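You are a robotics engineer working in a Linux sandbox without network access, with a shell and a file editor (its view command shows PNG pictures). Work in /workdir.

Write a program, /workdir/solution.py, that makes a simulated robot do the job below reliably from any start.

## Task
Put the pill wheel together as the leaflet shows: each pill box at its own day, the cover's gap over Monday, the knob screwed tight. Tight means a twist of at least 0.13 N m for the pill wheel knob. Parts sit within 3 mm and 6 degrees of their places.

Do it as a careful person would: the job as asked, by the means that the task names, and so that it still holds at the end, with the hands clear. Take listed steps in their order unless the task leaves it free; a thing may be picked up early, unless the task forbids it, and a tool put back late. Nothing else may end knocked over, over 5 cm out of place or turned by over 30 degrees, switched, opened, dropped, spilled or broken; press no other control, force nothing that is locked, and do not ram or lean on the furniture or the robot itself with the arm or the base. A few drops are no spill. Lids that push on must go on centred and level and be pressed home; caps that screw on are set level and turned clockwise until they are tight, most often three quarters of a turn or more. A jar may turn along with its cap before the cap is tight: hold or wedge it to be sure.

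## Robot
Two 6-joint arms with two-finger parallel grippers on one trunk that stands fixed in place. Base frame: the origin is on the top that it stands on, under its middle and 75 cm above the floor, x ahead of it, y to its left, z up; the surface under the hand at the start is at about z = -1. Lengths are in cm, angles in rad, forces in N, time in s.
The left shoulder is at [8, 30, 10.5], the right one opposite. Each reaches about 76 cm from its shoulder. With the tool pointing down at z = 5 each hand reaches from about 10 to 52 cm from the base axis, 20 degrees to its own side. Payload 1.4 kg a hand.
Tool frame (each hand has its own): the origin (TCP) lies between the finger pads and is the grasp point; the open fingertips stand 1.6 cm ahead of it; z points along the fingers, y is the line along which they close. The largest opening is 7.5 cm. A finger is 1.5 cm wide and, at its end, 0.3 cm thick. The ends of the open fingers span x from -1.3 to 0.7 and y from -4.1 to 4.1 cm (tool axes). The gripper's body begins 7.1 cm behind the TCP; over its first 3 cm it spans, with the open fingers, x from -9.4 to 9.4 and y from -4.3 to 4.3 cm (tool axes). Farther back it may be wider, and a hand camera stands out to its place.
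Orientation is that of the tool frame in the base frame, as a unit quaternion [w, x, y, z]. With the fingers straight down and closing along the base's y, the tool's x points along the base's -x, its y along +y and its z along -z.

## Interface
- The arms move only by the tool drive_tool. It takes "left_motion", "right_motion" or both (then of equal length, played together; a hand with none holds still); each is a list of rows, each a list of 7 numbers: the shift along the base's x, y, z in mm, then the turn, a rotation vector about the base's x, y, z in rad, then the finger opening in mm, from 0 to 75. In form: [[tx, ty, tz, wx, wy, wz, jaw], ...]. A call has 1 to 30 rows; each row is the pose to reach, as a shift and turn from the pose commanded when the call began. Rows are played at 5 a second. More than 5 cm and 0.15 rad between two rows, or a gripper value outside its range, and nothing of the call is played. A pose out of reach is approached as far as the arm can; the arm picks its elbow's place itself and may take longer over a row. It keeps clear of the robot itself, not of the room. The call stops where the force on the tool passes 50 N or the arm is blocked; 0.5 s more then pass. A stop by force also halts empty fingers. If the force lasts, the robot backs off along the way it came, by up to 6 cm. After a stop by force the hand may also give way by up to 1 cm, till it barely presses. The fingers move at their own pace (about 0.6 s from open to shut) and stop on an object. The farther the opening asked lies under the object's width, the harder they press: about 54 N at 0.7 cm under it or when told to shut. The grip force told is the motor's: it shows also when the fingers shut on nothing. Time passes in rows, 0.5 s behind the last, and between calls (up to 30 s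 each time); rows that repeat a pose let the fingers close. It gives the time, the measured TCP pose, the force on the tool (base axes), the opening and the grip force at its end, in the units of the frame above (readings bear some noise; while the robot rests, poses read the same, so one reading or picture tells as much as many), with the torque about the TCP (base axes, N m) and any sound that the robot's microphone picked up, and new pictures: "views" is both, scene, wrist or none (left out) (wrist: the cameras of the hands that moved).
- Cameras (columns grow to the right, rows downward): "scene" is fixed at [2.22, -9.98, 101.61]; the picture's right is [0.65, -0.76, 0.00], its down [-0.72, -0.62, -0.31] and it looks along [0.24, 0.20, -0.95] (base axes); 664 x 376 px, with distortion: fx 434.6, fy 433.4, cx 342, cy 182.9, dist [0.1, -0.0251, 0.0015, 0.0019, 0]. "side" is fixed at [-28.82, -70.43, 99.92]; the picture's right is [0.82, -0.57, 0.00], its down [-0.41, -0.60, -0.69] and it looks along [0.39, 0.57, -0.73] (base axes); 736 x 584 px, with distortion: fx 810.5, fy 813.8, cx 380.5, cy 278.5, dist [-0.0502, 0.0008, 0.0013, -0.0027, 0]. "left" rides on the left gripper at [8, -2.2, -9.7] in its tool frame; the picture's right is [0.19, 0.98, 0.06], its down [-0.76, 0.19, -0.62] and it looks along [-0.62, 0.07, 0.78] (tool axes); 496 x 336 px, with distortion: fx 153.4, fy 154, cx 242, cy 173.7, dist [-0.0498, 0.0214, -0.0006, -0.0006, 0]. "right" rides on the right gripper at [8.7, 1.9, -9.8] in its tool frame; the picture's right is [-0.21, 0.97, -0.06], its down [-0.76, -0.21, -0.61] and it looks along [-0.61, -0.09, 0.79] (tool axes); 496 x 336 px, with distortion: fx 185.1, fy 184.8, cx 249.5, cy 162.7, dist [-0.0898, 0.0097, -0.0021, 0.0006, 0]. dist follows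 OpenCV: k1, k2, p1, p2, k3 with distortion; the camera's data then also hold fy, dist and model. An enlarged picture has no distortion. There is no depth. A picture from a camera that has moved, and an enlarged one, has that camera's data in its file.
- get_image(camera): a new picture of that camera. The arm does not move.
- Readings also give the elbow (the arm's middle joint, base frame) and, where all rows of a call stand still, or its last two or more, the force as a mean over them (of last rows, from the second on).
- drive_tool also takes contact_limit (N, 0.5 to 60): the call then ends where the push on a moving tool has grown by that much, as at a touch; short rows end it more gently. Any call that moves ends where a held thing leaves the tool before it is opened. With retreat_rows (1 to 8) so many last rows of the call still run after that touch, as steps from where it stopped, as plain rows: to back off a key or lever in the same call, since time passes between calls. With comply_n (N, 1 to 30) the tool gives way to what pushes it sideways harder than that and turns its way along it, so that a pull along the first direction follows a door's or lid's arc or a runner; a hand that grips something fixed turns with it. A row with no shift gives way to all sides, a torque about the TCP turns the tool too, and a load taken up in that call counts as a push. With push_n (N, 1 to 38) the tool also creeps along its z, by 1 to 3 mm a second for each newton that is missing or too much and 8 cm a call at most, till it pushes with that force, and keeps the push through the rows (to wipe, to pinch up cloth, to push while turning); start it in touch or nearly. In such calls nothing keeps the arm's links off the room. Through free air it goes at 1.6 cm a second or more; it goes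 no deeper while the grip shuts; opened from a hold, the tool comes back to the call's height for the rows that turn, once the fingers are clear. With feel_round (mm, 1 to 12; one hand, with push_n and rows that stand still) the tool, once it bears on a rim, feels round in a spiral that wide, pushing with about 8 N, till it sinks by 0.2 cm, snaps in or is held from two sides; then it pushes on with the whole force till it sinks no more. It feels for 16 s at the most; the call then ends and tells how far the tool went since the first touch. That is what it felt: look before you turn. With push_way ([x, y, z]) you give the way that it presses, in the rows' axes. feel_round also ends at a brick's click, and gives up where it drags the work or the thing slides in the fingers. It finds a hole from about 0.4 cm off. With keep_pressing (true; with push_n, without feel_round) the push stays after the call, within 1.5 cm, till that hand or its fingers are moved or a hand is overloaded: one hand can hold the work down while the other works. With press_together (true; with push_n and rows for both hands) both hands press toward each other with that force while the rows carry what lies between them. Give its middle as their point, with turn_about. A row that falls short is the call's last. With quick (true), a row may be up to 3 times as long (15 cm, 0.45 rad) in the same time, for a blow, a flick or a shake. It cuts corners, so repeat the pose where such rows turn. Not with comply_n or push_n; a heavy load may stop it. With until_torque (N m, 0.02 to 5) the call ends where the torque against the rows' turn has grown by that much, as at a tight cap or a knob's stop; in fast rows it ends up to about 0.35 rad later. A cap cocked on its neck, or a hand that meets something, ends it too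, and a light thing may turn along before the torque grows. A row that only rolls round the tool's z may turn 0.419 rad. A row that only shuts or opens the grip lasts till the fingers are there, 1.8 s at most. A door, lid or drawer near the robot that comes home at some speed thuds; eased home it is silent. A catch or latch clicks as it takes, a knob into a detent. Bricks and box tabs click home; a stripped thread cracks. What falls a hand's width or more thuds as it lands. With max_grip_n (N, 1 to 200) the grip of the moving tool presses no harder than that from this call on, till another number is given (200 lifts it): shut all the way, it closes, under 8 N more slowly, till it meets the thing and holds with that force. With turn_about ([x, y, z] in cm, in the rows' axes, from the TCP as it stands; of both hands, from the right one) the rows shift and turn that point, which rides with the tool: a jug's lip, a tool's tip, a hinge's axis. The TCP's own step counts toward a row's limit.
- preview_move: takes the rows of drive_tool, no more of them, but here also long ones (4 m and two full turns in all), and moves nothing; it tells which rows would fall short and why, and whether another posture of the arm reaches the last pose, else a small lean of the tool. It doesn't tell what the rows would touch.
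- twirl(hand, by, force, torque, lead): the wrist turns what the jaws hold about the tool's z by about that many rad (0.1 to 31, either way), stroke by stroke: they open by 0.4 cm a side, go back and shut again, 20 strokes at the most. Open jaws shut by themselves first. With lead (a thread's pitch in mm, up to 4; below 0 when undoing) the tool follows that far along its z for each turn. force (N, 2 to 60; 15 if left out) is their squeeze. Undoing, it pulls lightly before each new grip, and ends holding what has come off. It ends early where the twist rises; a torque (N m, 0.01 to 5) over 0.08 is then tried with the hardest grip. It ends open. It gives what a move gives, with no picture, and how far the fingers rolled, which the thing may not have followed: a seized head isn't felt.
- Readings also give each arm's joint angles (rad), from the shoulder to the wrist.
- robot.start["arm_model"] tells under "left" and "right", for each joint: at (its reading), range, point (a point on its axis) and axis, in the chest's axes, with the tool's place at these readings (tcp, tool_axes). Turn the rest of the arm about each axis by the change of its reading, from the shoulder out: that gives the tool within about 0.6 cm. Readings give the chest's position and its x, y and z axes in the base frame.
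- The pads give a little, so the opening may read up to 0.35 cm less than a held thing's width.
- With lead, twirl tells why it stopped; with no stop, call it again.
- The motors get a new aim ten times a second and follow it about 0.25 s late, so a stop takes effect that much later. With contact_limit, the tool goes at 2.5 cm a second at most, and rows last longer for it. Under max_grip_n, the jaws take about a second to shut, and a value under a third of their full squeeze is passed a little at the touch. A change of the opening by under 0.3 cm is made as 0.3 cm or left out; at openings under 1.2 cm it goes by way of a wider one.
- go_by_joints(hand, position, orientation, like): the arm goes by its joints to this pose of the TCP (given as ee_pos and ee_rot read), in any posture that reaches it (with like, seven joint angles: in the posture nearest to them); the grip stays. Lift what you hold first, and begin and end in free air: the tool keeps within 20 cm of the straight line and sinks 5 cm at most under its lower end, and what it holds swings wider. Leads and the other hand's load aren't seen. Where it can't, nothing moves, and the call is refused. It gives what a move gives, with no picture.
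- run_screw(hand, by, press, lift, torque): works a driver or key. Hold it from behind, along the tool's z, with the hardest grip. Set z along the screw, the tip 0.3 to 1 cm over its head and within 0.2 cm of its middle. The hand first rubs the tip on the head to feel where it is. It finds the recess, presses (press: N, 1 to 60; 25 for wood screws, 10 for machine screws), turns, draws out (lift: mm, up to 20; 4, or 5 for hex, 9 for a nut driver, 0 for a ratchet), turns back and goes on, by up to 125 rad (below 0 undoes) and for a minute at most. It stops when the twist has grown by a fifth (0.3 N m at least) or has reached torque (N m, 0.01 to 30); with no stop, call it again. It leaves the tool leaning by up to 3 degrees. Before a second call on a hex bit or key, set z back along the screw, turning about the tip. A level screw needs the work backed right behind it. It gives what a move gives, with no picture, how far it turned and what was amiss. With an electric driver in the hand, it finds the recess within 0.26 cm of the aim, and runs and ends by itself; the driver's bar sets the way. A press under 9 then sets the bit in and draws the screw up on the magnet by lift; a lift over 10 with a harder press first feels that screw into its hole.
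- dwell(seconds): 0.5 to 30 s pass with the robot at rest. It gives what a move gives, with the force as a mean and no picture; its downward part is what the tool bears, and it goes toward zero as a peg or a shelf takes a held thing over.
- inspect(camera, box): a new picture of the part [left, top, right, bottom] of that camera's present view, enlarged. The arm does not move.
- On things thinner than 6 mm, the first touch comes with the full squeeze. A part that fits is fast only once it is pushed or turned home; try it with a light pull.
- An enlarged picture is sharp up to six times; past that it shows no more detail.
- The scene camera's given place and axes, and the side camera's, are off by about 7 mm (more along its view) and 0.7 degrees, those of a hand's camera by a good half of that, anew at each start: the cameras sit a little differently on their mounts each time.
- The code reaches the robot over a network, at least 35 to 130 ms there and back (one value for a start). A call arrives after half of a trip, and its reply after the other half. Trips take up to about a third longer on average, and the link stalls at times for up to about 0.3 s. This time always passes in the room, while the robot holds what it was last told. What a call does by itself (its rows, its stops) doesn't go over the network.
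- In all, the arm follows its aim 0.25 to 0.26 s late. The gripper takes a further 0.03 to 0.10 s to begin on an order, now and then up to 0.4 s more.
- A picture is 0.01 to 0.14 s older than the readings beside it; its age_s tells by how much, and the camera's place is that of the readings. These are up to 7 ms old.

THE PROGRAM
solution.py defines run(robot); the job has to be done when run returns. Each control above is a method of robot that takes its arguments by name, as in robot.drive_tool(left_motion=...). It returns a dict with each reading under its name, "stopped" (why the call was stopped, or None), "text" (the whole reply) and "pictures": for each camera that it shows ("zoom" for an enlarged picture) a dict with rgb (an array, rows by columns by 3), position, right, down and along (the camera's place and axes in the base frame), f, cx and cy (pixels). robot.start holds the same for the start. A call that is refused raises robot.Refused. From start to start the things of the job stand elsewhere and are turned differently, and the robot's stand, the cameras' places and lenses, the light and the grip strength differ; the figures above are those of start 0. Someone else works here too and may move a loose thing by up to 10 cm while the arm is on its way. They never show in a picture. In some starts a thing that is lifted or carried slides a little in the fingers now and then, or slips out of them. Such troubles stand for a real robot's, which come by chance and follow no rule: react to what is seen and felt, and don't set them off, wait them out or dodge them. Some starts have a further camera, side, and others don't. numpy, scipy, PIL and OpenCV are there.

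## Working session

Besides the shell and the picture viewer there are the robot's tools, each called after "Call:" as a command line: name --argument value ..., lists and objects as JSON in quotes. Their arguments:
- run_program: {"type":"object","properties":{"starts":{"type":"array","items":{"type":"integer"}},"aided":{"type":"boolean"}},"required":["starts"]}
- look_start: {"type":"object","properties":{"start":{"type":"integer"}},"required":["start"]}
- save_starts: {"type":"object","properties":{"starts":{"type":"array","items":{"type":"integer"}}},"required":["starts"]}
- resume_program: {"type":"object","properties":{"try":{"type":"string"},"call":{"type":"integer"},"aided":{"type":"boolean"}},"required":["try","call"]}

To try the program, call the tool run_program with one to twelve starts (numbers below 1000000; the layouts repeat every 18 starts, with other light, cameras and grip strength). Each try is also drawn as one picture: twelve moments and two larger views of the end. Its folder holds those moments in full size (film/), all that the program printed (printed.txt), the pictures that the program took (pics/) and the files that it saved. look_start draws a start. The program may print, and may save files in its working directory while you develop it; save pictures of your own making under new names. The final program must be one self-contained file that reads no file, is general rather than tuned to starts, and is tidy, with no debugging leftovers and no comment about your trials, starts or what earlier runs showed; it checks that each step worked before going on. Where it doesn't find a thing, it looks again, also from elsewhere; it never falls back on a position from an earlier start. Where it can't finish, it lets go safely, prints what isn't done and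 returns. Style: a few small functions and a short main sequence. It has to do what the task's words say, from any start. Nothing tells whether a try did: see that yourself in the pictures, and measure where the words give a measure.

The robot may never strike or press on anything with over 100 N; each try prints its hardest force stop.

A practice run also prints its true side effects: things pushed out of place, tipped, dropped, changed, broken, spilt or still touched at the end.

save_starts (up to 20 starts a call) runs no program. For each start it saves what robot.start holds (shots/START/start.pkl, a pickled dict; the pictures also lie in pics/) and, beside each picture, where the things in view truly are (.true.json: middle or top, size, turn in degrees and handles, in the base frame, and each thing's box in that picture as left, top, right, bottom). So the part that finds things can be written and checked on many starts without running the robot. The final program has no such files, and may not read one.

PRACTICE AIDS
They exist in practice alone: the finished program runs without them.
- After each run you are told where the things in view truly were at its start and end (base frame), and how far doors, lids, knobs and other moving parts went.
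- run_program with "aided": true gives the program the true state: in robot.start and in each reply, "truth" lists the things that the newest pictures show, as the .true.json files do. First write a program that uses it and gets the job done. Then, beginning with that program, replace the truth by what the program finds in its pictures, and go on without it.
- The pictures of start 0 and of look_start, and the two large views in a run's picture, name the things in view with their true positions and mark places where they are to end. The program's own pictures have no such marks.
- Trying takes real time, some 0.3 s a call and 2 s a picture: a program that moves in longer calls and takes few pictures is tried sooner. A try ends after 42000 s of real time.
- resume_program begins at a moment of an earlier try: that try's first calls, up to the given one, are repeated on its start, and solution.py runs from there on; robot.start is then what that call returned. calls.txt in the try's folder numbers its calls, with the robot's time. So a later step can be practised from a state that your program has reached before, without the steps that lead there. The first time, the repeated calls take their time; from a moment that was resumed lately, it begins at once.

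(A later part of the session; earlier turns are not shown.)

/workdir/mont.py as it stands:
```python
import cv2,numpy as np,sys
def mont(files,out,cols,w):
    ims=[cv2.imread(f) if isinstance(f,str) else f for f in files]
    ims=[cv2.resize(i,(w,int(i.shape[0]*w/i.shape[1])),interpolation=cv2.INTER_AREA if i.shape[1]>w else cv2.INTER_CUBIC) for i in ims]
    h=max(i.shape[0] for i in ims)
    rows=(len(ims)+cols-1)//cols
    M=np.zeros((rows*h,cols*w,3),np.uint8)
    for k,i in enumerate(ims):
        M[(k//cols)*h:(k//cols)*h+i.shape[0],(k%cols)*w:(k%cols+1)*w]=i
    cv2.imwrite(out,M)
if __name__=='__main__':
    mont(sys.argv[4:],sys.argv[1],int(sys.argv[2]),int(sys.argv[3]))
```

```bash
cd /workdir; R=runs/003_start0; ls $R; head -6 $R/printed.txt; sed -n '1,3p;50,53p' $R/calls.txt | cut -c1-200; python3 mont.py v/a.jpg 3 640 $(ls $R/pics/*zoom*.png | head -5) $(ls $R/pics/*left*.png | sed -n 2p);  python3 mont.py v/b.jpg 4 480 $(ls $R/pics/*left*.png | sed -n '3,13p;15p')
```

```text
calls.txt
film
film.png
log.pkl
pics
printed.txt
solution.py
0 1 [[0.0, -0.4, 0.0], [0.3, 0.1, 0.2], [0.6, 0.0, 0.6], [2.1, -0.3, 0.6], [1.8, 0.2, 1.0], [2.0, 0.1, -0.1], [1.5, 0.0, 0.1], [1.6, 0.0, -0.8]]
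0 -1 [[0.3, -0.1, 0.8], [0.2, 0.1, 0.0], [0.0, -0.2, 0.1], [-1.9, 0.0, -1.5], [-2.4, -0.1, -2.1], [-1.6, 0.0, -1.4], [-1.4, -0.1, -1.5], [-2.6, 0.5, -1.9]]
1 1 [[-0.1, 0.4, 0.2], [-0.2, 0.2, 0.1], [0.1, 1.1, 0.0], [0.1, 1.9, 0.1], [0.0, 0.7, -0.3], [-0.2, 1.9, 0.3], [0.2, 1.6, -0.3], [-0.1, 1.3, 0.3]]
1 -1 [[-0.1, 0.1, 0.0], [0.1, -0.3, 0.0], [-0.1, -0.9, 0.0], [-0.1, -0.7, -0.2], [0.0, -0.4, -0.1], [0.1, -0.1, 0.2], [-0.1, -2.0, 0.1], [0.2, -1.2, -0.1]]
2 1 [[-0.3, -0.9, 0.1], [-0.2, 0.0, 0.1], [-0.3, 0.0, 0.1], [-0.5, 0.2, 0.1], [-0.9, -0.2, 0.4], [0.2, -0.3, 2.2], [0.4, 0.2, 1.0], [0.2, 0.0, 1.9]]
2 -1 [[-0.1, 0.0, 0.2], [0.3, 0.0, -0.1], [0.1, 0.0, -0.1], [0.1, -0.3, 0.1], [1.4, 0.2, -0.3], [-0.5, 0.0, -1.7], [0.5, 0.0, -1.0], [-0.8, 0.0, -2.2]]
1 0.8 s drive_tool
2 1.7 s drive_tool
3 2.5 s drive_tool
50 42.5 s inspect
51 44.6 s drive_tool
52 44.9 s inspect
53 46.8 s drive_tool
```

View /workdir/v/a.jpg

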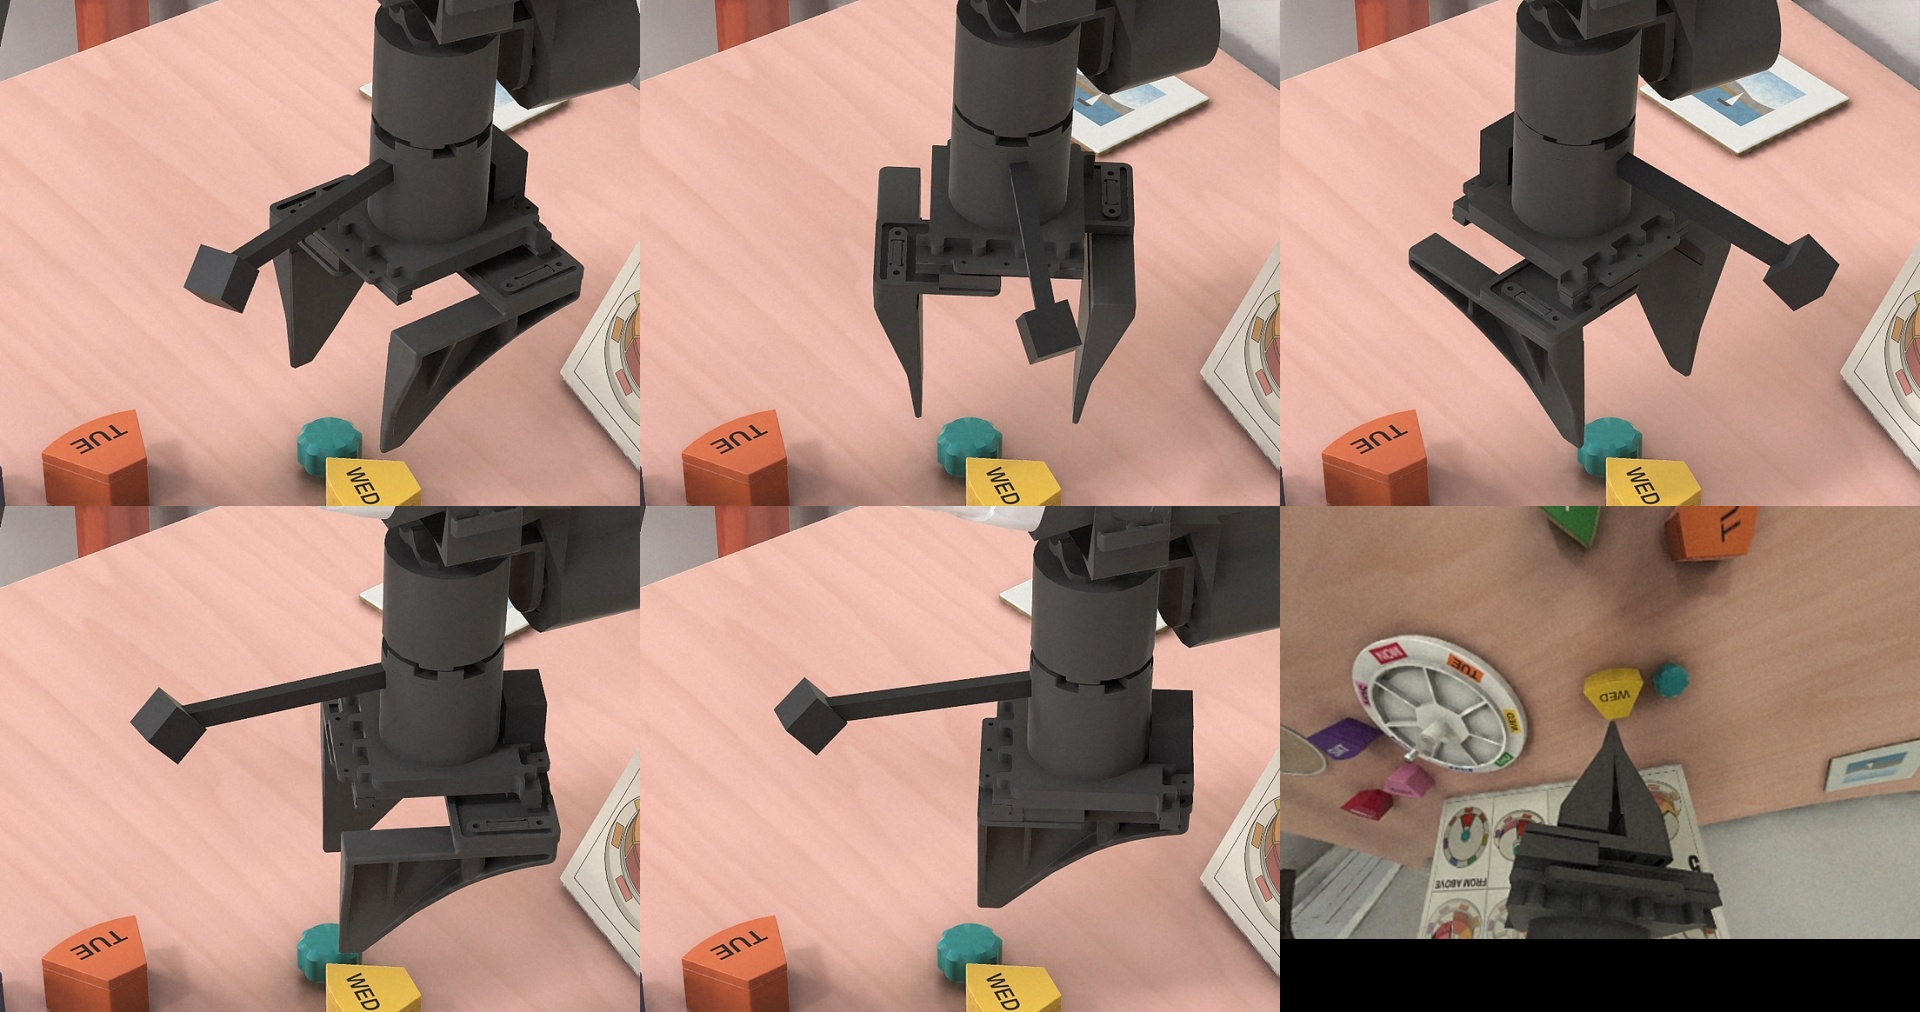

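View /workdir/v/b.jpg

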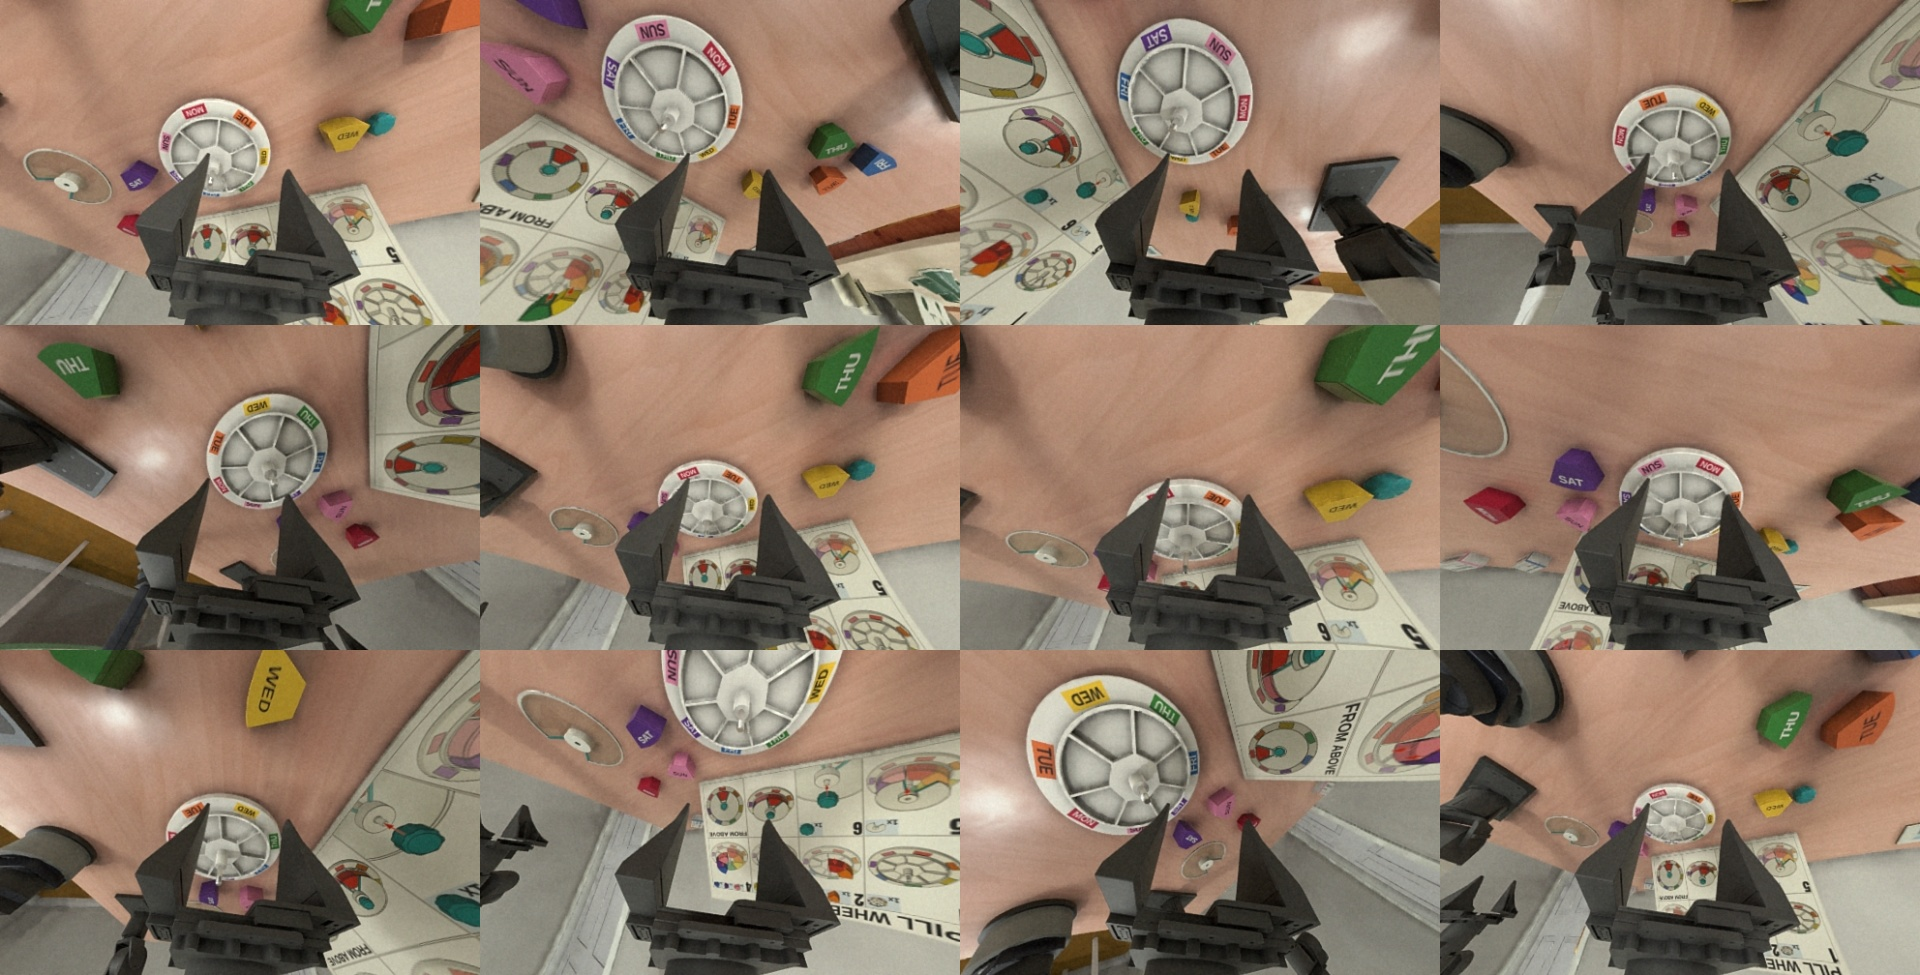

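```bash
cd /workdir; cat > dev/kin.py <<'E'
import numpy as np
from scipy.spatial.transform import Rotation as Rot
def T_(R=np.eye(3),p=(0,0,0)):
    T=np.eye(4);T[:3,:3]=R;T[:3,3]=p;return T
J=[0,1,3,4,5,6]
class Kin:
    def __init__(s,start,h):
        m=start['arm_model'][h]; c=np.array(start['chest position'])
        s.at=np.array(m['at'])[J]; s.rng=np.array(m['range'])[J]; s.pt=np.array(m['point'])[J]+c; s.ax=np.array(m['axis'])[J]
        s.ax/=np.linalg.norm(s.ax,axis=1)[:,None]
        s.T0=T_(Rot.from_matrix(np.array(m['tool_axes']).T).as_matrix(),np.array(m['tcp'])+c)
    def fk(s,q,jac=False):
        T=np.eye(4);A=[];P=[]
        Rs=Rot.from_rotvec(s.ax*(q-s.at)[:,None]).as_matrix()
        for R,a,p in zip(Rs,s.ax,s.pt):
            A.append(T[:3,:3]@a);P.append(T[:3,:3]@p+T[:3,3])
            T=T@T_(R,p-R@p)
        T=T@s.T0
        if jac: return T,np.vstack([np.cross(A,T[:3,3]-np.array(P)).T,np.array(A).T]),np.array(P),np.array(A)
        return T
    def ik(s,G,q):
        for i in range(30):
            T,Jm,_,_=s.fk(q,True)
            e=np.r_[G[:3,3]-T[:3,3],Rot.from_matrix(G[:3,:3]@T[:3,:3].T).as_rotvec()]
            q=q+np.linalg.solve(Jm,e)
            if abs(e).max()<1e-6:break
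        return q
def rd(r,h):
    q=r[h+'_ee_rot']; return T_(Rot.from_quat([*q[1:],q[0]]).as_matrix(),r[h+'_ee_pos'])
def rq(r,h): return np.array(r[h+'_joint angles'])[J]
def diff(A,B): return np.r_[A[:3,3]-B[:3,3],Rot.from_matrix(A[:3,:3]@B[:3,:3].T).as_rotvec()]
E
cat > dev/a1.py <<'E'
import pickle,sys
from kin import *
np.set_printoptions(precision=2,suppress=True,linewidth=200)
L=pickle.load(open('../runs/003_start0/log.pkl','rb'))
K=Kin(L[0][2],'left'); C=rd(L[0][2],'left'); qp=rq(L[0][2],'left')
n=0
for tag,k,r in L[1:]:
    if isinstance(k,dict) and 'left_motion' in k:
        row=np.array(k['left_motion'][-1]); C=T_(Rot.from_rotvec(row[3:6]).as_matrix()@C[:3,:3],C[:3,3]+row[:3]/10)
        q=rq(r,'left'); qc=K.ik(C,q); n+=1
        if n<17 or 32<n<72: print(tag,np.round((qc-q)*1000),np.round((q-qp)*1000),np.round(diff(K.fk(q),rd(r,'left'))*[10,10,10,1000,1000,1000],1))
        qp=q
E
cd dev; python3 a1.py
```

```text
fr [ -2.   7. -10.   3.   1.   0.] [2. 0. 0. 0. 0. 0.] [ 0.  -0.3 -0.  -0.8 -0.5 -1.9]
fr [  0.  13. -17.   6.   1.   0.] [-2.  0. -2.  0.  0.  0.] [ 0.2  0.3  0.2 -0.8 -0.5  0. ]
fr [  0.  20. -23.   9.   1.   0.] [ 0.  0. -3.  0.  0.  0.] [ 0.3  0.3  0.2 -0.8 -1.5  0. ]
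fr [ -2.  22. -24.  12.   1.   0.] [ 2.  4. -9.  0.  0.  0.] [ 0.3 -0.1  0.2 -0.9 -0.5 -2. ]
fr [  0.  24. -24.  12.   1.   0.] [ -2.   5. -10.   3.   0.   0.] [ 0.1  0.3 -0.2 -0.9  1.5 -0. ]
fr [  0.  20. -19.   9.   1.   0.] [  0.  10. -14.   6.   0.   0.] [-0.1  0.2 -0.1 -0.9  1.5 -0. ]
fr [  0.  20. -18.  10.   1.  -0.] [  0.   7. -11.   3.   0.   0.] [ 0.2  0.2 -0.1 -0.9  0.5 -0. ]
fr [ -0.  21. -21.  11.   1.  -0.] [ 0.  6. -7.  2.  0.  0.] [-0.2  0.2  0.3 -0.9 -0.5 -0. ]
fr [ 0. 14. -8.  8.  1. -0.] [ 0.  0. -3.  0.  0.  0.] [ 0.2  0.3  0.2 -0.9 -1.5 -0. ]
fr [ 0.  7. -0.  4.  1.  0.] [0. 0. 2. 0. 0. 0.] [-0.5  0.2 -0.3 -0.9  2.5 -0. ]
fr [0. 1. 9. 3. 1. 0.] [ 0.  0.  0. -2.  0.  0.] [-0.   0.4 -0.4 -0.9  0.5 -0. ]
fr [ 0. -6. 12.  0.  1.  0.] [0. 0. 7. 0. 0. 0.] [ 0.3  0.4 -0.4 -0.8  1.5  0. ]
fr [  0. -10.  12.  -3.   1.   0.] [ 0. -2. 10.  0.  0.  0.] [ 0.5  0.5  0.3 -0.8 -2.5  0.1]
fr [ -2. -17.  12.  -6.   1.   0.] [2. 0. 9. 0. 0. 0.] [ 0.  -0.1 -0.2 -0.6  0.5 -1.9]
fr [ -2. -23.  14.  -9.   1.   0.] [0. 0. 7. 0. 0. 0.] [-0.2 -0.  -0.1 -0.6  1.5 -1.9]
fr [  0. -26.  10.  -8.   1.   0.] [-2. -4. 14. -3.  0.  0.] [-0.1  0.2  0.1 -0.5  0.5  0.2]
fr [  7. -22.   2.  -2.   1.   7.] [2. 0. 0. 0. 0. 2.] [ 0.2  0.2  0.4 -0.7 -1.5  0.2]
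fr [  7. -22.  -4.   3.   1.   7.] [0. 0. 0. 1. 0. 0.] [ 0.2  0.2  0.4 -0.7 -0.5  0.2]
fr [  7. -24. -11.   9.   1.   7.] [0. 2. 0. 0. 0. 0.] [ 0.5  0.2 -0.3 -0.7 -0.5  0.2]
fr [  7. -21. -18.  11.   1.   7.] [ 0. -2.  0.  4.  0.  0.] [ 0.  -0.   0.4 -0.7 -0.5  0.2]
fr [  7. -21. -24.  14.   1.   7.] [0. 0. 0. 3. 0. 0.] [ 0.2  0.2  0.2 -0.6  0.5  0.2]
fr [  7. -20. -21.  14.   1.   5.] [  0.   0. -10.   7.   0.   2.] [ 0.6  0.4  0.3 -0.6 -0.5  2.2]
fr [  7. -21. -23.  15.   1.   5.] [ 0.  2. -5.  5.  0.  0.] [ 0.2  0.2 -0.1 -0.6  1.5  2.2]
fr [  7. -21. -23.  14.   1.   5.] [ 0.  0. -7.  7.  0.  0.] [-0.1  0.2 -0.2 -0.6  1.5  2.2]
fr [  7. -21. -14.   8.   1.   5.] [ 0.  0. -2.  0.  0.  0.] [ 0.4  0.2  0.  -0.6 -0.5  2.2]
fr [  7. -22.  -9.   3.   1.   5.] [ 0.  0.  2. -1.  0.  0.] [-0.1  0.2 -0.3 -0.6  0.5  2.2]
fr [  7. -23.  -2.  -4.   1.   5.] [0. 0. 0. 0. 0. 0.] [-0.2  0.2 -0.2 -0.6  2.5  2.2]
fr [  7. -21.   4.  -8.   1.   5.] [ 0. -2.  0. -2.  0.  0.] [ 0.2  0.5  0.2 -0.6  0.5  2.2]
fr [  7. -22.  11.  -9.   1.   5.] [ 0.  0.  0. -5.  0.  0.] [-0.   0.3  0.2 -0.7  1.5  2.2]
fr [  7. -22.  11.  -9.   1.   5.] [ 0.  0.  7. -6.  0.  0.] [ 0.3  0.3  0.2 -0.6  0.5  2.2]
fr [  7. -22.  14. -10.   1.   5.] [ 0.  0.  3. -5.  0.  0.] [ 0.4  0.3  0.4 -0.7 -1.5  2.2]
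fr [  7. -23.  12.  -9.   1.   5.] [ 0.  0.  9. -7.  0.  0.] [ 0.8  0.3  0.4 -0.6 -1.5  2.2]
go [ 10. -24.  18. -26.  15.  26.] [ 166. -152.  251. -113.    0.  148.] [ 0.4 -0.2  0.4  1.  -2.  -1.9]
go [ -5. -22.  16. -12.  10.  48.] [-68. -75. 100. -26.  37. 868.] [ 0.4  0.3  0.1  0.1 -2.2  1.5]
go [ -7. -22.  19. -17.  -5.  49.] [ -33. -133.  153.  -16.    0.  792.] [-0.1  0.   0.1  1.2 -0.7 -0.1]
go [ 10.  17. -13.  11.  -4. -45.] [  148.   197.  -244.    33.   -37. -2096.] [ 0.5  0.3  0.6 -1.  -0.7  0.2]
go [ 7. 15.  0. -1.  5. -9.] [  33.    0.    2.    0.    2. -119.] [-0.   0.4  0.2 -1.3 -0.9  0.8]
go [ 14. -21.  -4. -16.   4.  30.] [424. -96.  43. -68. -12. 348.] [ 0.1 -0.2  0.5 -0.3  0.9  3.3]
go [ 11.  29. -29.  62.  13.  23.] [  23.   84. -179.  112.   12.   59.] [-0.  -0.   0.2  0.6  0.6 -1.1]
go [  9.  18. -21.  28.  12.   3.] [  0.  58. -20. 103.   9.   9.] [ 0.3  0.2  0.1  1.5 -0.6  1.4]
go [-11. -19.  16. -20.  -8.  46.] [-129. -210.  254. -203.  -42.  843.] [ 0.2 -0.3  0.5 -0.2 -1.9 -1.9]
go [  3.  22. -28.  51.  16.  24.] [   2.   77. -107.   79.   21.   94.] [ 0.3 -0.3  0.   1.4  0.8 -1.3]
go [  8.  14. -16.  27.  13.  -7.] [  7.  54. -54.  94.  26.  10.] [ 0.  -0.3  0.1 -0.8  0.3 -1.6]
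go [ 11. -20.  19. -33.  -2.  51.] [  68. -263.  335. -293.  -44.  676.] [-0.2 -0.2  0.2 -0.5  0.4 -2.1]
go [ 10.  20. -26.  51.  14.  28.] [  26.   77. -113.   68.   13.  101.] [ 0.1  0.2 -0.  -0.8  0.1 -1.6]
go [  6.  17. -22.  31.  12. -10.] [  2.  45. -44.  98.  17.  14.] [ 0.1 -0.1 -0.  -0.7  0.4  2. ]
go [ -2. -20.  19. -21. -16. -56.] [   82.   -77.    98.  -308.    18. -2527.] [-0.  -0.3 -0.   1.2  0.9 -1. ]
go [ -1.  16. -20.  42.  -6. -14.] [  -4.  140. -154.  137.  -25.  -87.] [ 0.4  0.4  0.3 -0.8 -1.6  1.2]
go [ -5.  20. -24.  25.   3.  15.] [  2.  29. -31.  73.   0.  12.] [-0.1  0.1  0.   2.  -0.5  0.3]
go [ -6. -17.  15. -40.   7.  12.] [  -4. -118.  120. -126.    0.   33.] [ 0.6  0.3  0.1  1.  -0.8  2.3]
go [  9. -14.   8.  -2.  10. -45.] [ 103.  -79.  105.  -31.    4. -707.] [-0.2  0.3  0.2  0.2 -1.6  0.7]
go [ 10.  20. -30.  53.  15. -14.] [  23.  117. -161.  194.   14.  -75.] [-0.1  0.3 -0.1  1.9  1.5  0.5]
go [  7.  18. -25.  22.   9.  12.] [  4.  42. -45.  87.  10.   5.] [ 0.1  0.3  0.   0.4 -0.7 -0.7]
go [ -9. -19.  12. -14.   0.  44.] [ -93. -202.  197.  -84.  -28. 1545.] [ 0.  -0.5  0.1 -0.4  1.2 -1.2]
go [ -9.  18. -25.  29.  12.  13.] [  0.  96. -47.  54.   5.  78.] [ 0.1 -0.3 -0.  -2.2  1.  -0.1]
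```

```bash
cd /workdir; python3 - <<'E'
import cv2
a=cv2.imread('runs/002_start0/pics/005_zoom.png')[50:550,40:680]
a=cv2.resize(a,None,fx=2.5,fy=2.5,interpolation=cv2.INTER_CUBIC)
cv2.imwrite('v/a.jpg',a)
E
```

```text
(no output)
```

View /workdir/v/a.jpg

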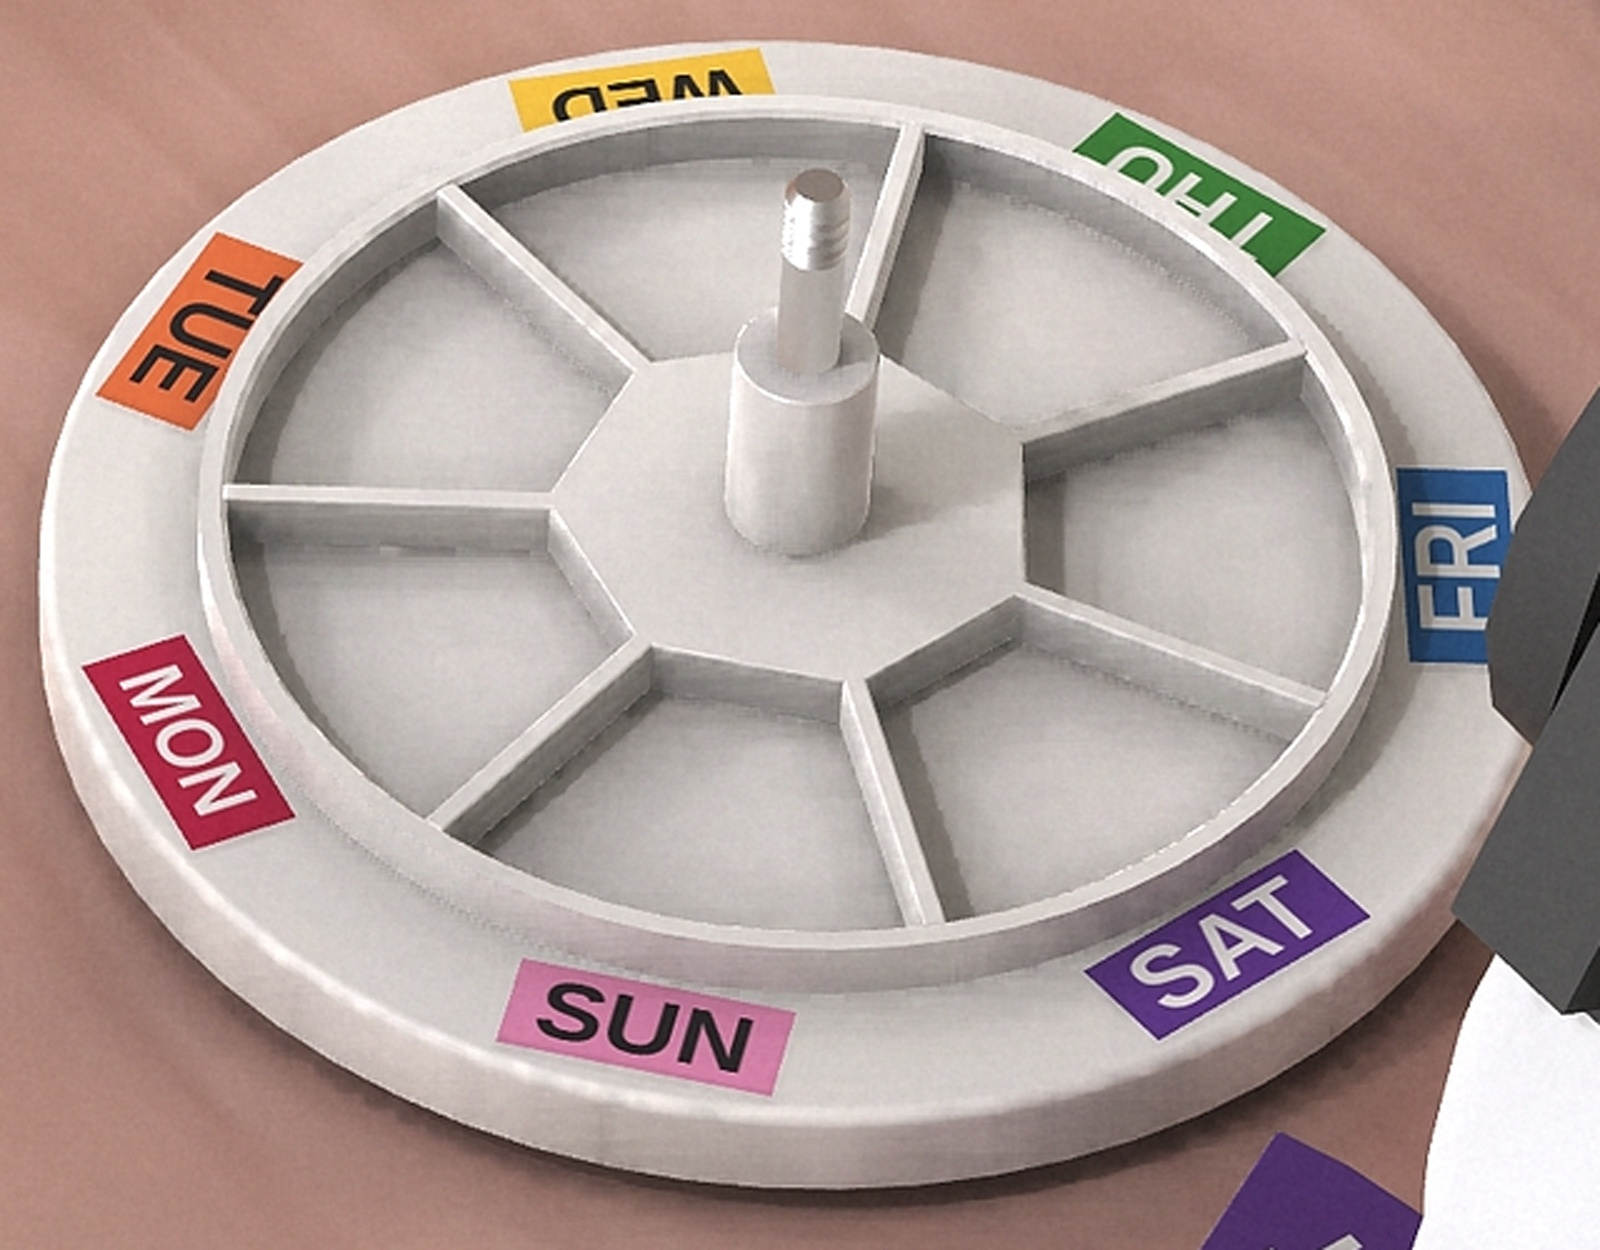

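```bash
cd /workdir/dev; cat > g1.py <<'E'
import json,numpy as np
from kin import *
from scipy.optimize import least_squares
c=json.load(open('../runs/002_start0/pics/005_zoom.json'))
Rc=np.array([c['right'],c['down'],c['along']]);pc=np.array(c['position'])
A=2*np.pi/7
def rz(a): return Rot.from_euler('z',a).as_matrix()
def pts(g):
    li,lo,lw,h1,ap,Ri,t,h2,h3=g
    o=[]
    def lab(k,r,s,uv): o.append((rz(-k*A)@[r,s*lw,0],uv))
    for k,q in {6:[(521,960),(796,1013),(772,1096),(496,1041)],5:[(1085,970),(1296,850),(1370,915),(1158,1039)],0:[(183,635),(295,818),(193,850),(82,664)],1:[None,None,(95,400),(218,233)],2:[None,None,(509,81),(760,49)],3:[None,None,(1116,113),(1326,230)],4:[None,None,(1506,470),None]}.items():
        for (r,s),uv in zip([(li,-1),(li,1),(lo,1),(lo,-1)],q):
            if uv: lab(k,r,s,uv)
    for k,q in {4:[(1026,596),(1023,446),(1306,354),(1326,693)],6:[(652,644),(842,683),(921,928),(441,830)],1:[(637,371),(552,491),(225,485),(439,196)]}.items():
        yi=ap*np.tan(A/2)-t/np.cos(A/2); b=A/2-np.arcsin(t/Ri)
        for P,uv in zip([(ap,-yi),(ap,yi),(Ri*np.cos(b),Ri*np.sin(b)),(Ri*np.cos(b),-Ri*np.sin(b))],q): o.append((rz(-k*A)@[*P,h1],uv))
    o+=[([0,0,h2],(806,354)),([0,0,h3],(816,184))]
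    return np.array([a for a,b in o]),(np.array([b for a,b in o])+.5)/2.5-.5+[40,50]
def proj(x,P):
    W=P@(Rot.from_rotvec(x[3:6]).as_matrix()@rz(np.radians(169))).T+[32.7,3.6,.2]+x[:3]
    v=(W-pc)@Rc.T; return v[:,:2]/v[:,2:]*c['f']+[c['cx'],c['cy']]
def res(x):
    P,uv=pts(x[6:]); return np.r_[(proj(x,P)-uv).ravel(),x[:3]*.5,x[3:6]*50]
r=least_squares(res,np.r_[np.zeros(6),8,9.3,1.7,.8,2.8,7.3,.1,3.6,7.2])
print(np.round(r.x,3),np.std(r.fun))
a=np.linspace(0,6.3,500)
for R,z in((9.8,-.2),(9.8,-1.2),(9.8,-1.4),(9.65,0),(7.7,.8),(.92,r.x[-2]),(.4,5)):
    u=(proj(r.x,np.c_[R*np.cos(a),R*np.sin(a),0*a+z])-[40,50])*2.5; print(R,z,u.min(0),u.max(0))
E
python3 g1.py
```

```text
[ 1.024e+00 -6.790e-01  1.420e-01 -7.000e-03  0.000e+00 -3.000e-03
  7.921e+00  9.334e+00  1.757e+00  7.350e-01  2.930e+00  7.399e+00
  1.310e-01  3.548e+00  6.550e+00] 0.7775699883228842
9.8 -0.2 [39.73756116 43.82471649] [1548.3013103  1125.03950248]
9.8 -1.2 [40.00891    97.15215558] [1540.69868633 1177.92084109]
9.8 -1.4 [ 40.06284189 107.75429788] [1539.18767698 1188.42787003]
9.65 0 [51.20596842 40.60297483] [1538.18914691 1105.27268639]
7.7 0.8 [201.47052449  96.04696115] [1392.45581524  945.09541342]
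0.92 3.548465732288707 [733.9207485  302.85978967] [878.20423826 404.22420369]
0.4 5 [780.00168565 249.8439463 ] [843.22258409 293.92348347]
```

```bash
cd /workdir/dev; cat > vis0.py <<'E'
import cv2,json,numpy as np
from kin import *
from scipy.spatial import ConvexHull
from scipy.ndimage import map_coordinates,gaussian_filter1d
A=2*np.pi/7
inv=np.linalg.inv
def rz(a,p=(0,0,0)): return T_(Rot.from_euler('z',a).as_matrix(),p)
def ap(T,P): return np.asarray(P)@T[:3,:3].T+T[:3,3]
def twist(x): return T_(Rot.from_rotvec(x[3:6]).as_matrix(),x[:3])
class View:
    def __init__(s,p):
        s.rgb=p['rgb']; s.f=p['f']; s.c=np.array([p['cx'],p['cy']])
        s.T=T_(Rot.from_matrix(np.array([p['right'],p['down'],p['along']]).T).as_matrix(),p['position'])
        s.img=cv2.GaussianBlur(s.rgb.astype(np.float32),(0,0),.8)
    def pix(s,V): return V[...,:2]/V[...,2:]*s.f+s.c
def load(f):
    c=json.load(open(f+'.json')); c['rgb']=cv2.imread(f+'.png')[...,::-1].copy(); return View(c)
def arc(r,a0=0,a1=2*np.pi,n=48,end=False):
    a=np.linspace(a0,a1,n,endpoint=end); return r*np.c_[np.cos(a),np.sin(a)]
def wedge(inner,outer,inset,n=7):
    y=inner*np.tan(A/2)-inset/np.cos(A/2); b=A/2-np.arcsin(inset/outer)
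    return np.vstack([[inner,-y],arc(outer,-b,b,n,True),[inner,y]])
def at(poly,z): return np.c_[poly,np.full(len(poly),z)]
def outline(V,counts):
    P=[];Tn=[]
    for a,b,n in zip(V,np.roll(V,-1,0),counts):
        for t in (np.arange(n)+.75)/(n+.5): P.append(a+t*(b-a));Tn.append((b-a)/np.linalg.norm(b-a))
    return np.array(P),np.array(Tn)
def solid(poly,z0,z1,T=np.eye(4)): return ConvexHull(ap(T,np.vstack([at(poly,z0),at(poly,z1)]))).equations
def hidden(P,eye,solids):
    h=np.zeros(len(P),bool)
    for E in solids:
        a=P@E[:,:3].T+E[:,3]; b=eye@E[:,:3].T+E[:,3]
        t=a/(a-b+1e-12)
        lo=np.where(a>b,t,0).max(1).clip(0); hi=np.where(a<b,t,1).min(1).clip(None,1)
        h|=lo<hi-1e-4
    return h
def base_model(g):
    li,lo,lw,h1,apo,Ri,t,Ro=g
    Ps=[];Ts=[];kind=[]
    for k in range(7):
        P,Tn=outline(ap(rz(-k*A),at(np.array([(li,-lw),(lo,-lw),(lo,lw),(li,lw)]),0)),[5,10,5,10]);Ps.append(P);Ts.append(Tn);kind+=[0]*len(P)
        P,Tn=outline(ap(rz(-k*A),at(wedge(apo,Ri,t,11),h1)),[8]+[1]*10+[8,5]);Ps.append(P);Ts.append(Tn);kind+=[1]*len(P)
    return np.vstack(Ps),np.vstack(Ts),np.array(kind)
def normals(v,T,P,Tn):
    u=v.pix(ap(T,P)); d=v.pix(ap(T,P+.01*Tn))-u; d/=np.linalg.norm(d,axis=1)[:,None]
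    return u,np.c_[-d[:,1],d[:,0]]
def search(ch,u,n,w):
    s=np.arange(-w-2,w+2.01,.5)
    xy=(u[:,None]+s[None,:,None]*n[:,None]).astype(np.float32)
    tn=np.c_[n[:,1],-n[:,0]][:,None].astype(np.float32)
    pr=sum(cv2.remap(ch,xy+k*tn,None,cv2.INTER_LINEAR,borderMode=cv2.BORDER_REPLICATE) for k in(-1.5,0,1.5))/3
    g=gaussian_filter1d(pr,1.2,axis=1,order=1)*2
    sc=g*np.exp(-.5*(s/w)**2); sc[:,1:-1]*=(g[:,1:-1]>=g[:,:-2])&(g[:,1:-1]>=g[:,2:])
    i=sc[:,4:-4].argmax(1)+4; r=np.arange(len(u))
    a,b,c=g[r,i-1],g[r,i],g[r,i+1]
    off=s[i]+.25*np.clip((a-c)/(a-2*b+c-1e-9),-1,1)
    H,W=ch.shape
    ok=(u[:,0]>2)&(u[:,1]>2)&(u[:,0]<W-3)&(u[:,1]<H-3)&(sc[r,i]>0)
    return off,np.where(ok,b,0)
def fit(v,ch,T,P,Tn,solids,ws,sig=np.array([2,2,2,.1,.1,.1]),thr=.02):
    x=np.zeros(6);T0=T
    for w in ws:
        vis=~hidden(P,inv(T)[:3,3],solids)&(ap(T,P)[:,2]>2)
        u,n=normals(v,T,P,Tn); off,st=search(ch,u,n,w); tgt=u+off[:,None]*n
        base=vis*np.clip(st/thr-.5,0,1)
        for it in range(4):
            f=lambda x:((v.pix(ap(T0@twist(x),P))-tgt)*n).sum(1)
            r=f(x);Jm=np.array([(f(x+1e-5*e)-r)/1e-5 for e in np.eye(6)]).T
            c=max(.6,w/(2+it)); W=base/(1+(r/c)**2)**2/c**2
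            x-=np.linalg.solve(Jm.T@(Jm*W[:,None])+np.diag(sig**-2.),Jm.T@(W*r)+x/sig**2)
        T=T0@twist(x)
    r=f(x)
    return T,dict(tgt=tgt,n=n,w=base,r=r,vis=vis,u=v.pix(ap(T,P)))
def draw(v,o,k=2,im=None):
    if im is None: im=cv2.resize(v.rgb[...,::-1],None,fx=k,fy=k,interpolation=cv2.INTER_CUBIC)
    for u,w,r,s in zip(o['u'],o['w'],o['r'],o['vis']):
        if s and abs(u).max()<5000: cv2.circle(im,tuple(int(round(a)) for a in (u+.5)*k-.5),1,(0,160,0) if w>.3 and abs(r)<1 else (0,0,255),-1)
    return im
def white(v): return np.log(v.img.min(2)+40)
def coarse(v,ch,T,P,Tn,solids,rng,blur,rolls=(0,),zooms=(1,)):
    b=cv2.GaussianBlur(ch,(0,0),blur); G=np.dstack(np.gradient(b)[::-1]); G/=np.linalg.norm(G,axis=2,keepdims=True)+.03/blur
    vis=~hidden(P,inv(T)[:3,3],solids); best=(-9,)
    s=np.arange(-rng,rng+.1,blur*.7); S=np.array(np.meshgrid(s,s)).reshape(2,-1).T
    for a in rolls:
      for z in zooms:
        T1=T@rz(a);T1[:3,3]*=z
        u,n=normals(v,T1,P[vis],Tn[vis])
        sc=(cv2.remap(G,(u[None]+S[:,None]).astype(np.float32),None,cv2.INTER_LINEAR)*n).sum(2).mean(1)
        if sc.max()>best[0]: best=(sc.max(),T1,S[sc.argmax()])
    _,T1,d=best; p=T1[:3,3]/T1[2,3]; q=p+[*(d/v.f),0]
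    return T_(Rot.align_vectors([q],[p])[0].as_matrix())@T1
E
cat > g2.py <<'E'
from vis0 import *
import pickle,sys
sys.path.append('..');from mont import mont
from scipy.optimize import least_squares
np.set_printoptions(precision=3,suppress=True,linewidth=200)
L=pickle.load(open('../runs/003_start0/log.pkl','rb'))
vs=[load('../runs/002_start0/pics/005_zoom'),load('../runs/002_start0/pics/009_zoom')]+[View(r['pictures']['zoom']) for t,k,r in L if t=='calz']
g=np.array([7.92,9.33,1.757,.735,2.93,7.4,.13,7.7]); B=rz(np.radians(169),[32.7,3.6,.5])
sol=[solid(arc(7.75),0,.7),solid(arc(1),0,3.6),solid(arc(.5),0,6.7)]
Ts=[]
P,Tn,kind=base_model(g)
for v in vs:
    T=inv(v.T)@B; pc=v.f/np.linalg.norm(T[:3,3])
    for k in (1,.3): T=coarse(v,white(v),T,P,Tn,sol,4*pc*k,.25*pc,np.linspace(-.1,.1,5)*k,1+np.linspace(-.06,.06,3)*k)
    T,o=fit(v,white(v),T,P,Tn,sol,[.6*pc,.5*pc,.4*pc,.3*pc,.2*pc,3,2]); Ts.append(T)
for it in range(2):
    P,Tn,kind=base_model(g);os_=[]
    for i,v in enumerate(vs): Ts[i],o=fit(v,white(v),Ts[i],P,Tn,sol,[3,2]);os_.append(o)
    def res(x):
        P=base_model(x[:8])[0]
        return np.concatenate([((v.pix(ap(T@twist(x[8+6*i:14+6*i]),P))-o['tgt'])*o['n']).sum(1)*o['w'] for i,(v,T,o) in enumerate(zip(vs,Ts,os_))]+[[(x[1]-9.33)*100,x[7]-7.7]])
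    r=least_squares(res,np.r_[g,np.zeros(6*len(vs))],loss='cauchy',f_scale=.4,max_nfev=15); g=r.x[:8];print(g)
for v,T,o in zip(vs,Ts,os_):
    good=(o['w']>.3)&(abs(o['r'])<1)
    print(diff(B@inv(T),v.T)*[1,1,1,57.3,57.3,57.3],good.sum(),o['vis'].sum(),np.std(o['r'][good]).round(2),v.f)
mont([draw(v,o) for v,o in list(zip(vs,os_))[:6]],'../v/a.jpg',3,640)
E
time python3 g2.py
```

```text
[7.918 9.33  1.735 0.745 2.947 7.375 0.161 7.7  ]
[7.918 9.33  1.734 0.745 2.947 7.374 0.161 7.7  ]
[-0.87  -0.032 -0.324  0.314 -0.042  0.16 ] 356 390 0.38 4249.7
[-0.599 -0.681  0.082  0.839  0.397 -0.19 ] 405 414 0.23 1634.0
[-0.754 -0.214 -0.344  2.522 -1.754  0.765] 356 389 0.23 384.3
[-0.425 -0.814 -0.747  2.266 -1.291  0.875] 351 382 0.21 315.8
[ 0.012 -0.885 -0.772  1.963 -1.392  1.056] 353 383 0.23 317.8
[-0.617  0.364  0.067  2.398 -1.807  0.918] 338 378 0.24 359.2
[ 0.088  0.609  0.345  1.91  -2.436  0.966] 362 385 0.28 336.9
[-0.826 -0.141 -0.361  2.305 -1.88   0.594] 320 378 0.26 428.8
[-0.741 -0.073 -0.357  2.427 -1.815  0.619] 252 369 0.29 352.5
[-0.658 -0.6   -0.911  2.24  -1.939  0.796] 298 374 0.26 350.9
[-0.312  0.387  0.353  2.748 -1.709  0.817] 278 368 0.29 366.6
[-0.948 -0.033 -0.635  1.881 -0.996  2.027] 268 385 0.27 376.1
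[-0.262  0.609 -0.02   1.346 -1.59   1.737] 340 381 0.25 270.7
[ 0.136  0.627  0.115  1.034 -1.59   1.935] 310 387 0.22 313.6
[-0.84   0.075 -0.506  2.23  -1.826  0.99 ] 337 377 0.27 525.2
real	0m13.204s
user	0m16.036s
sys	0m0.431s
```

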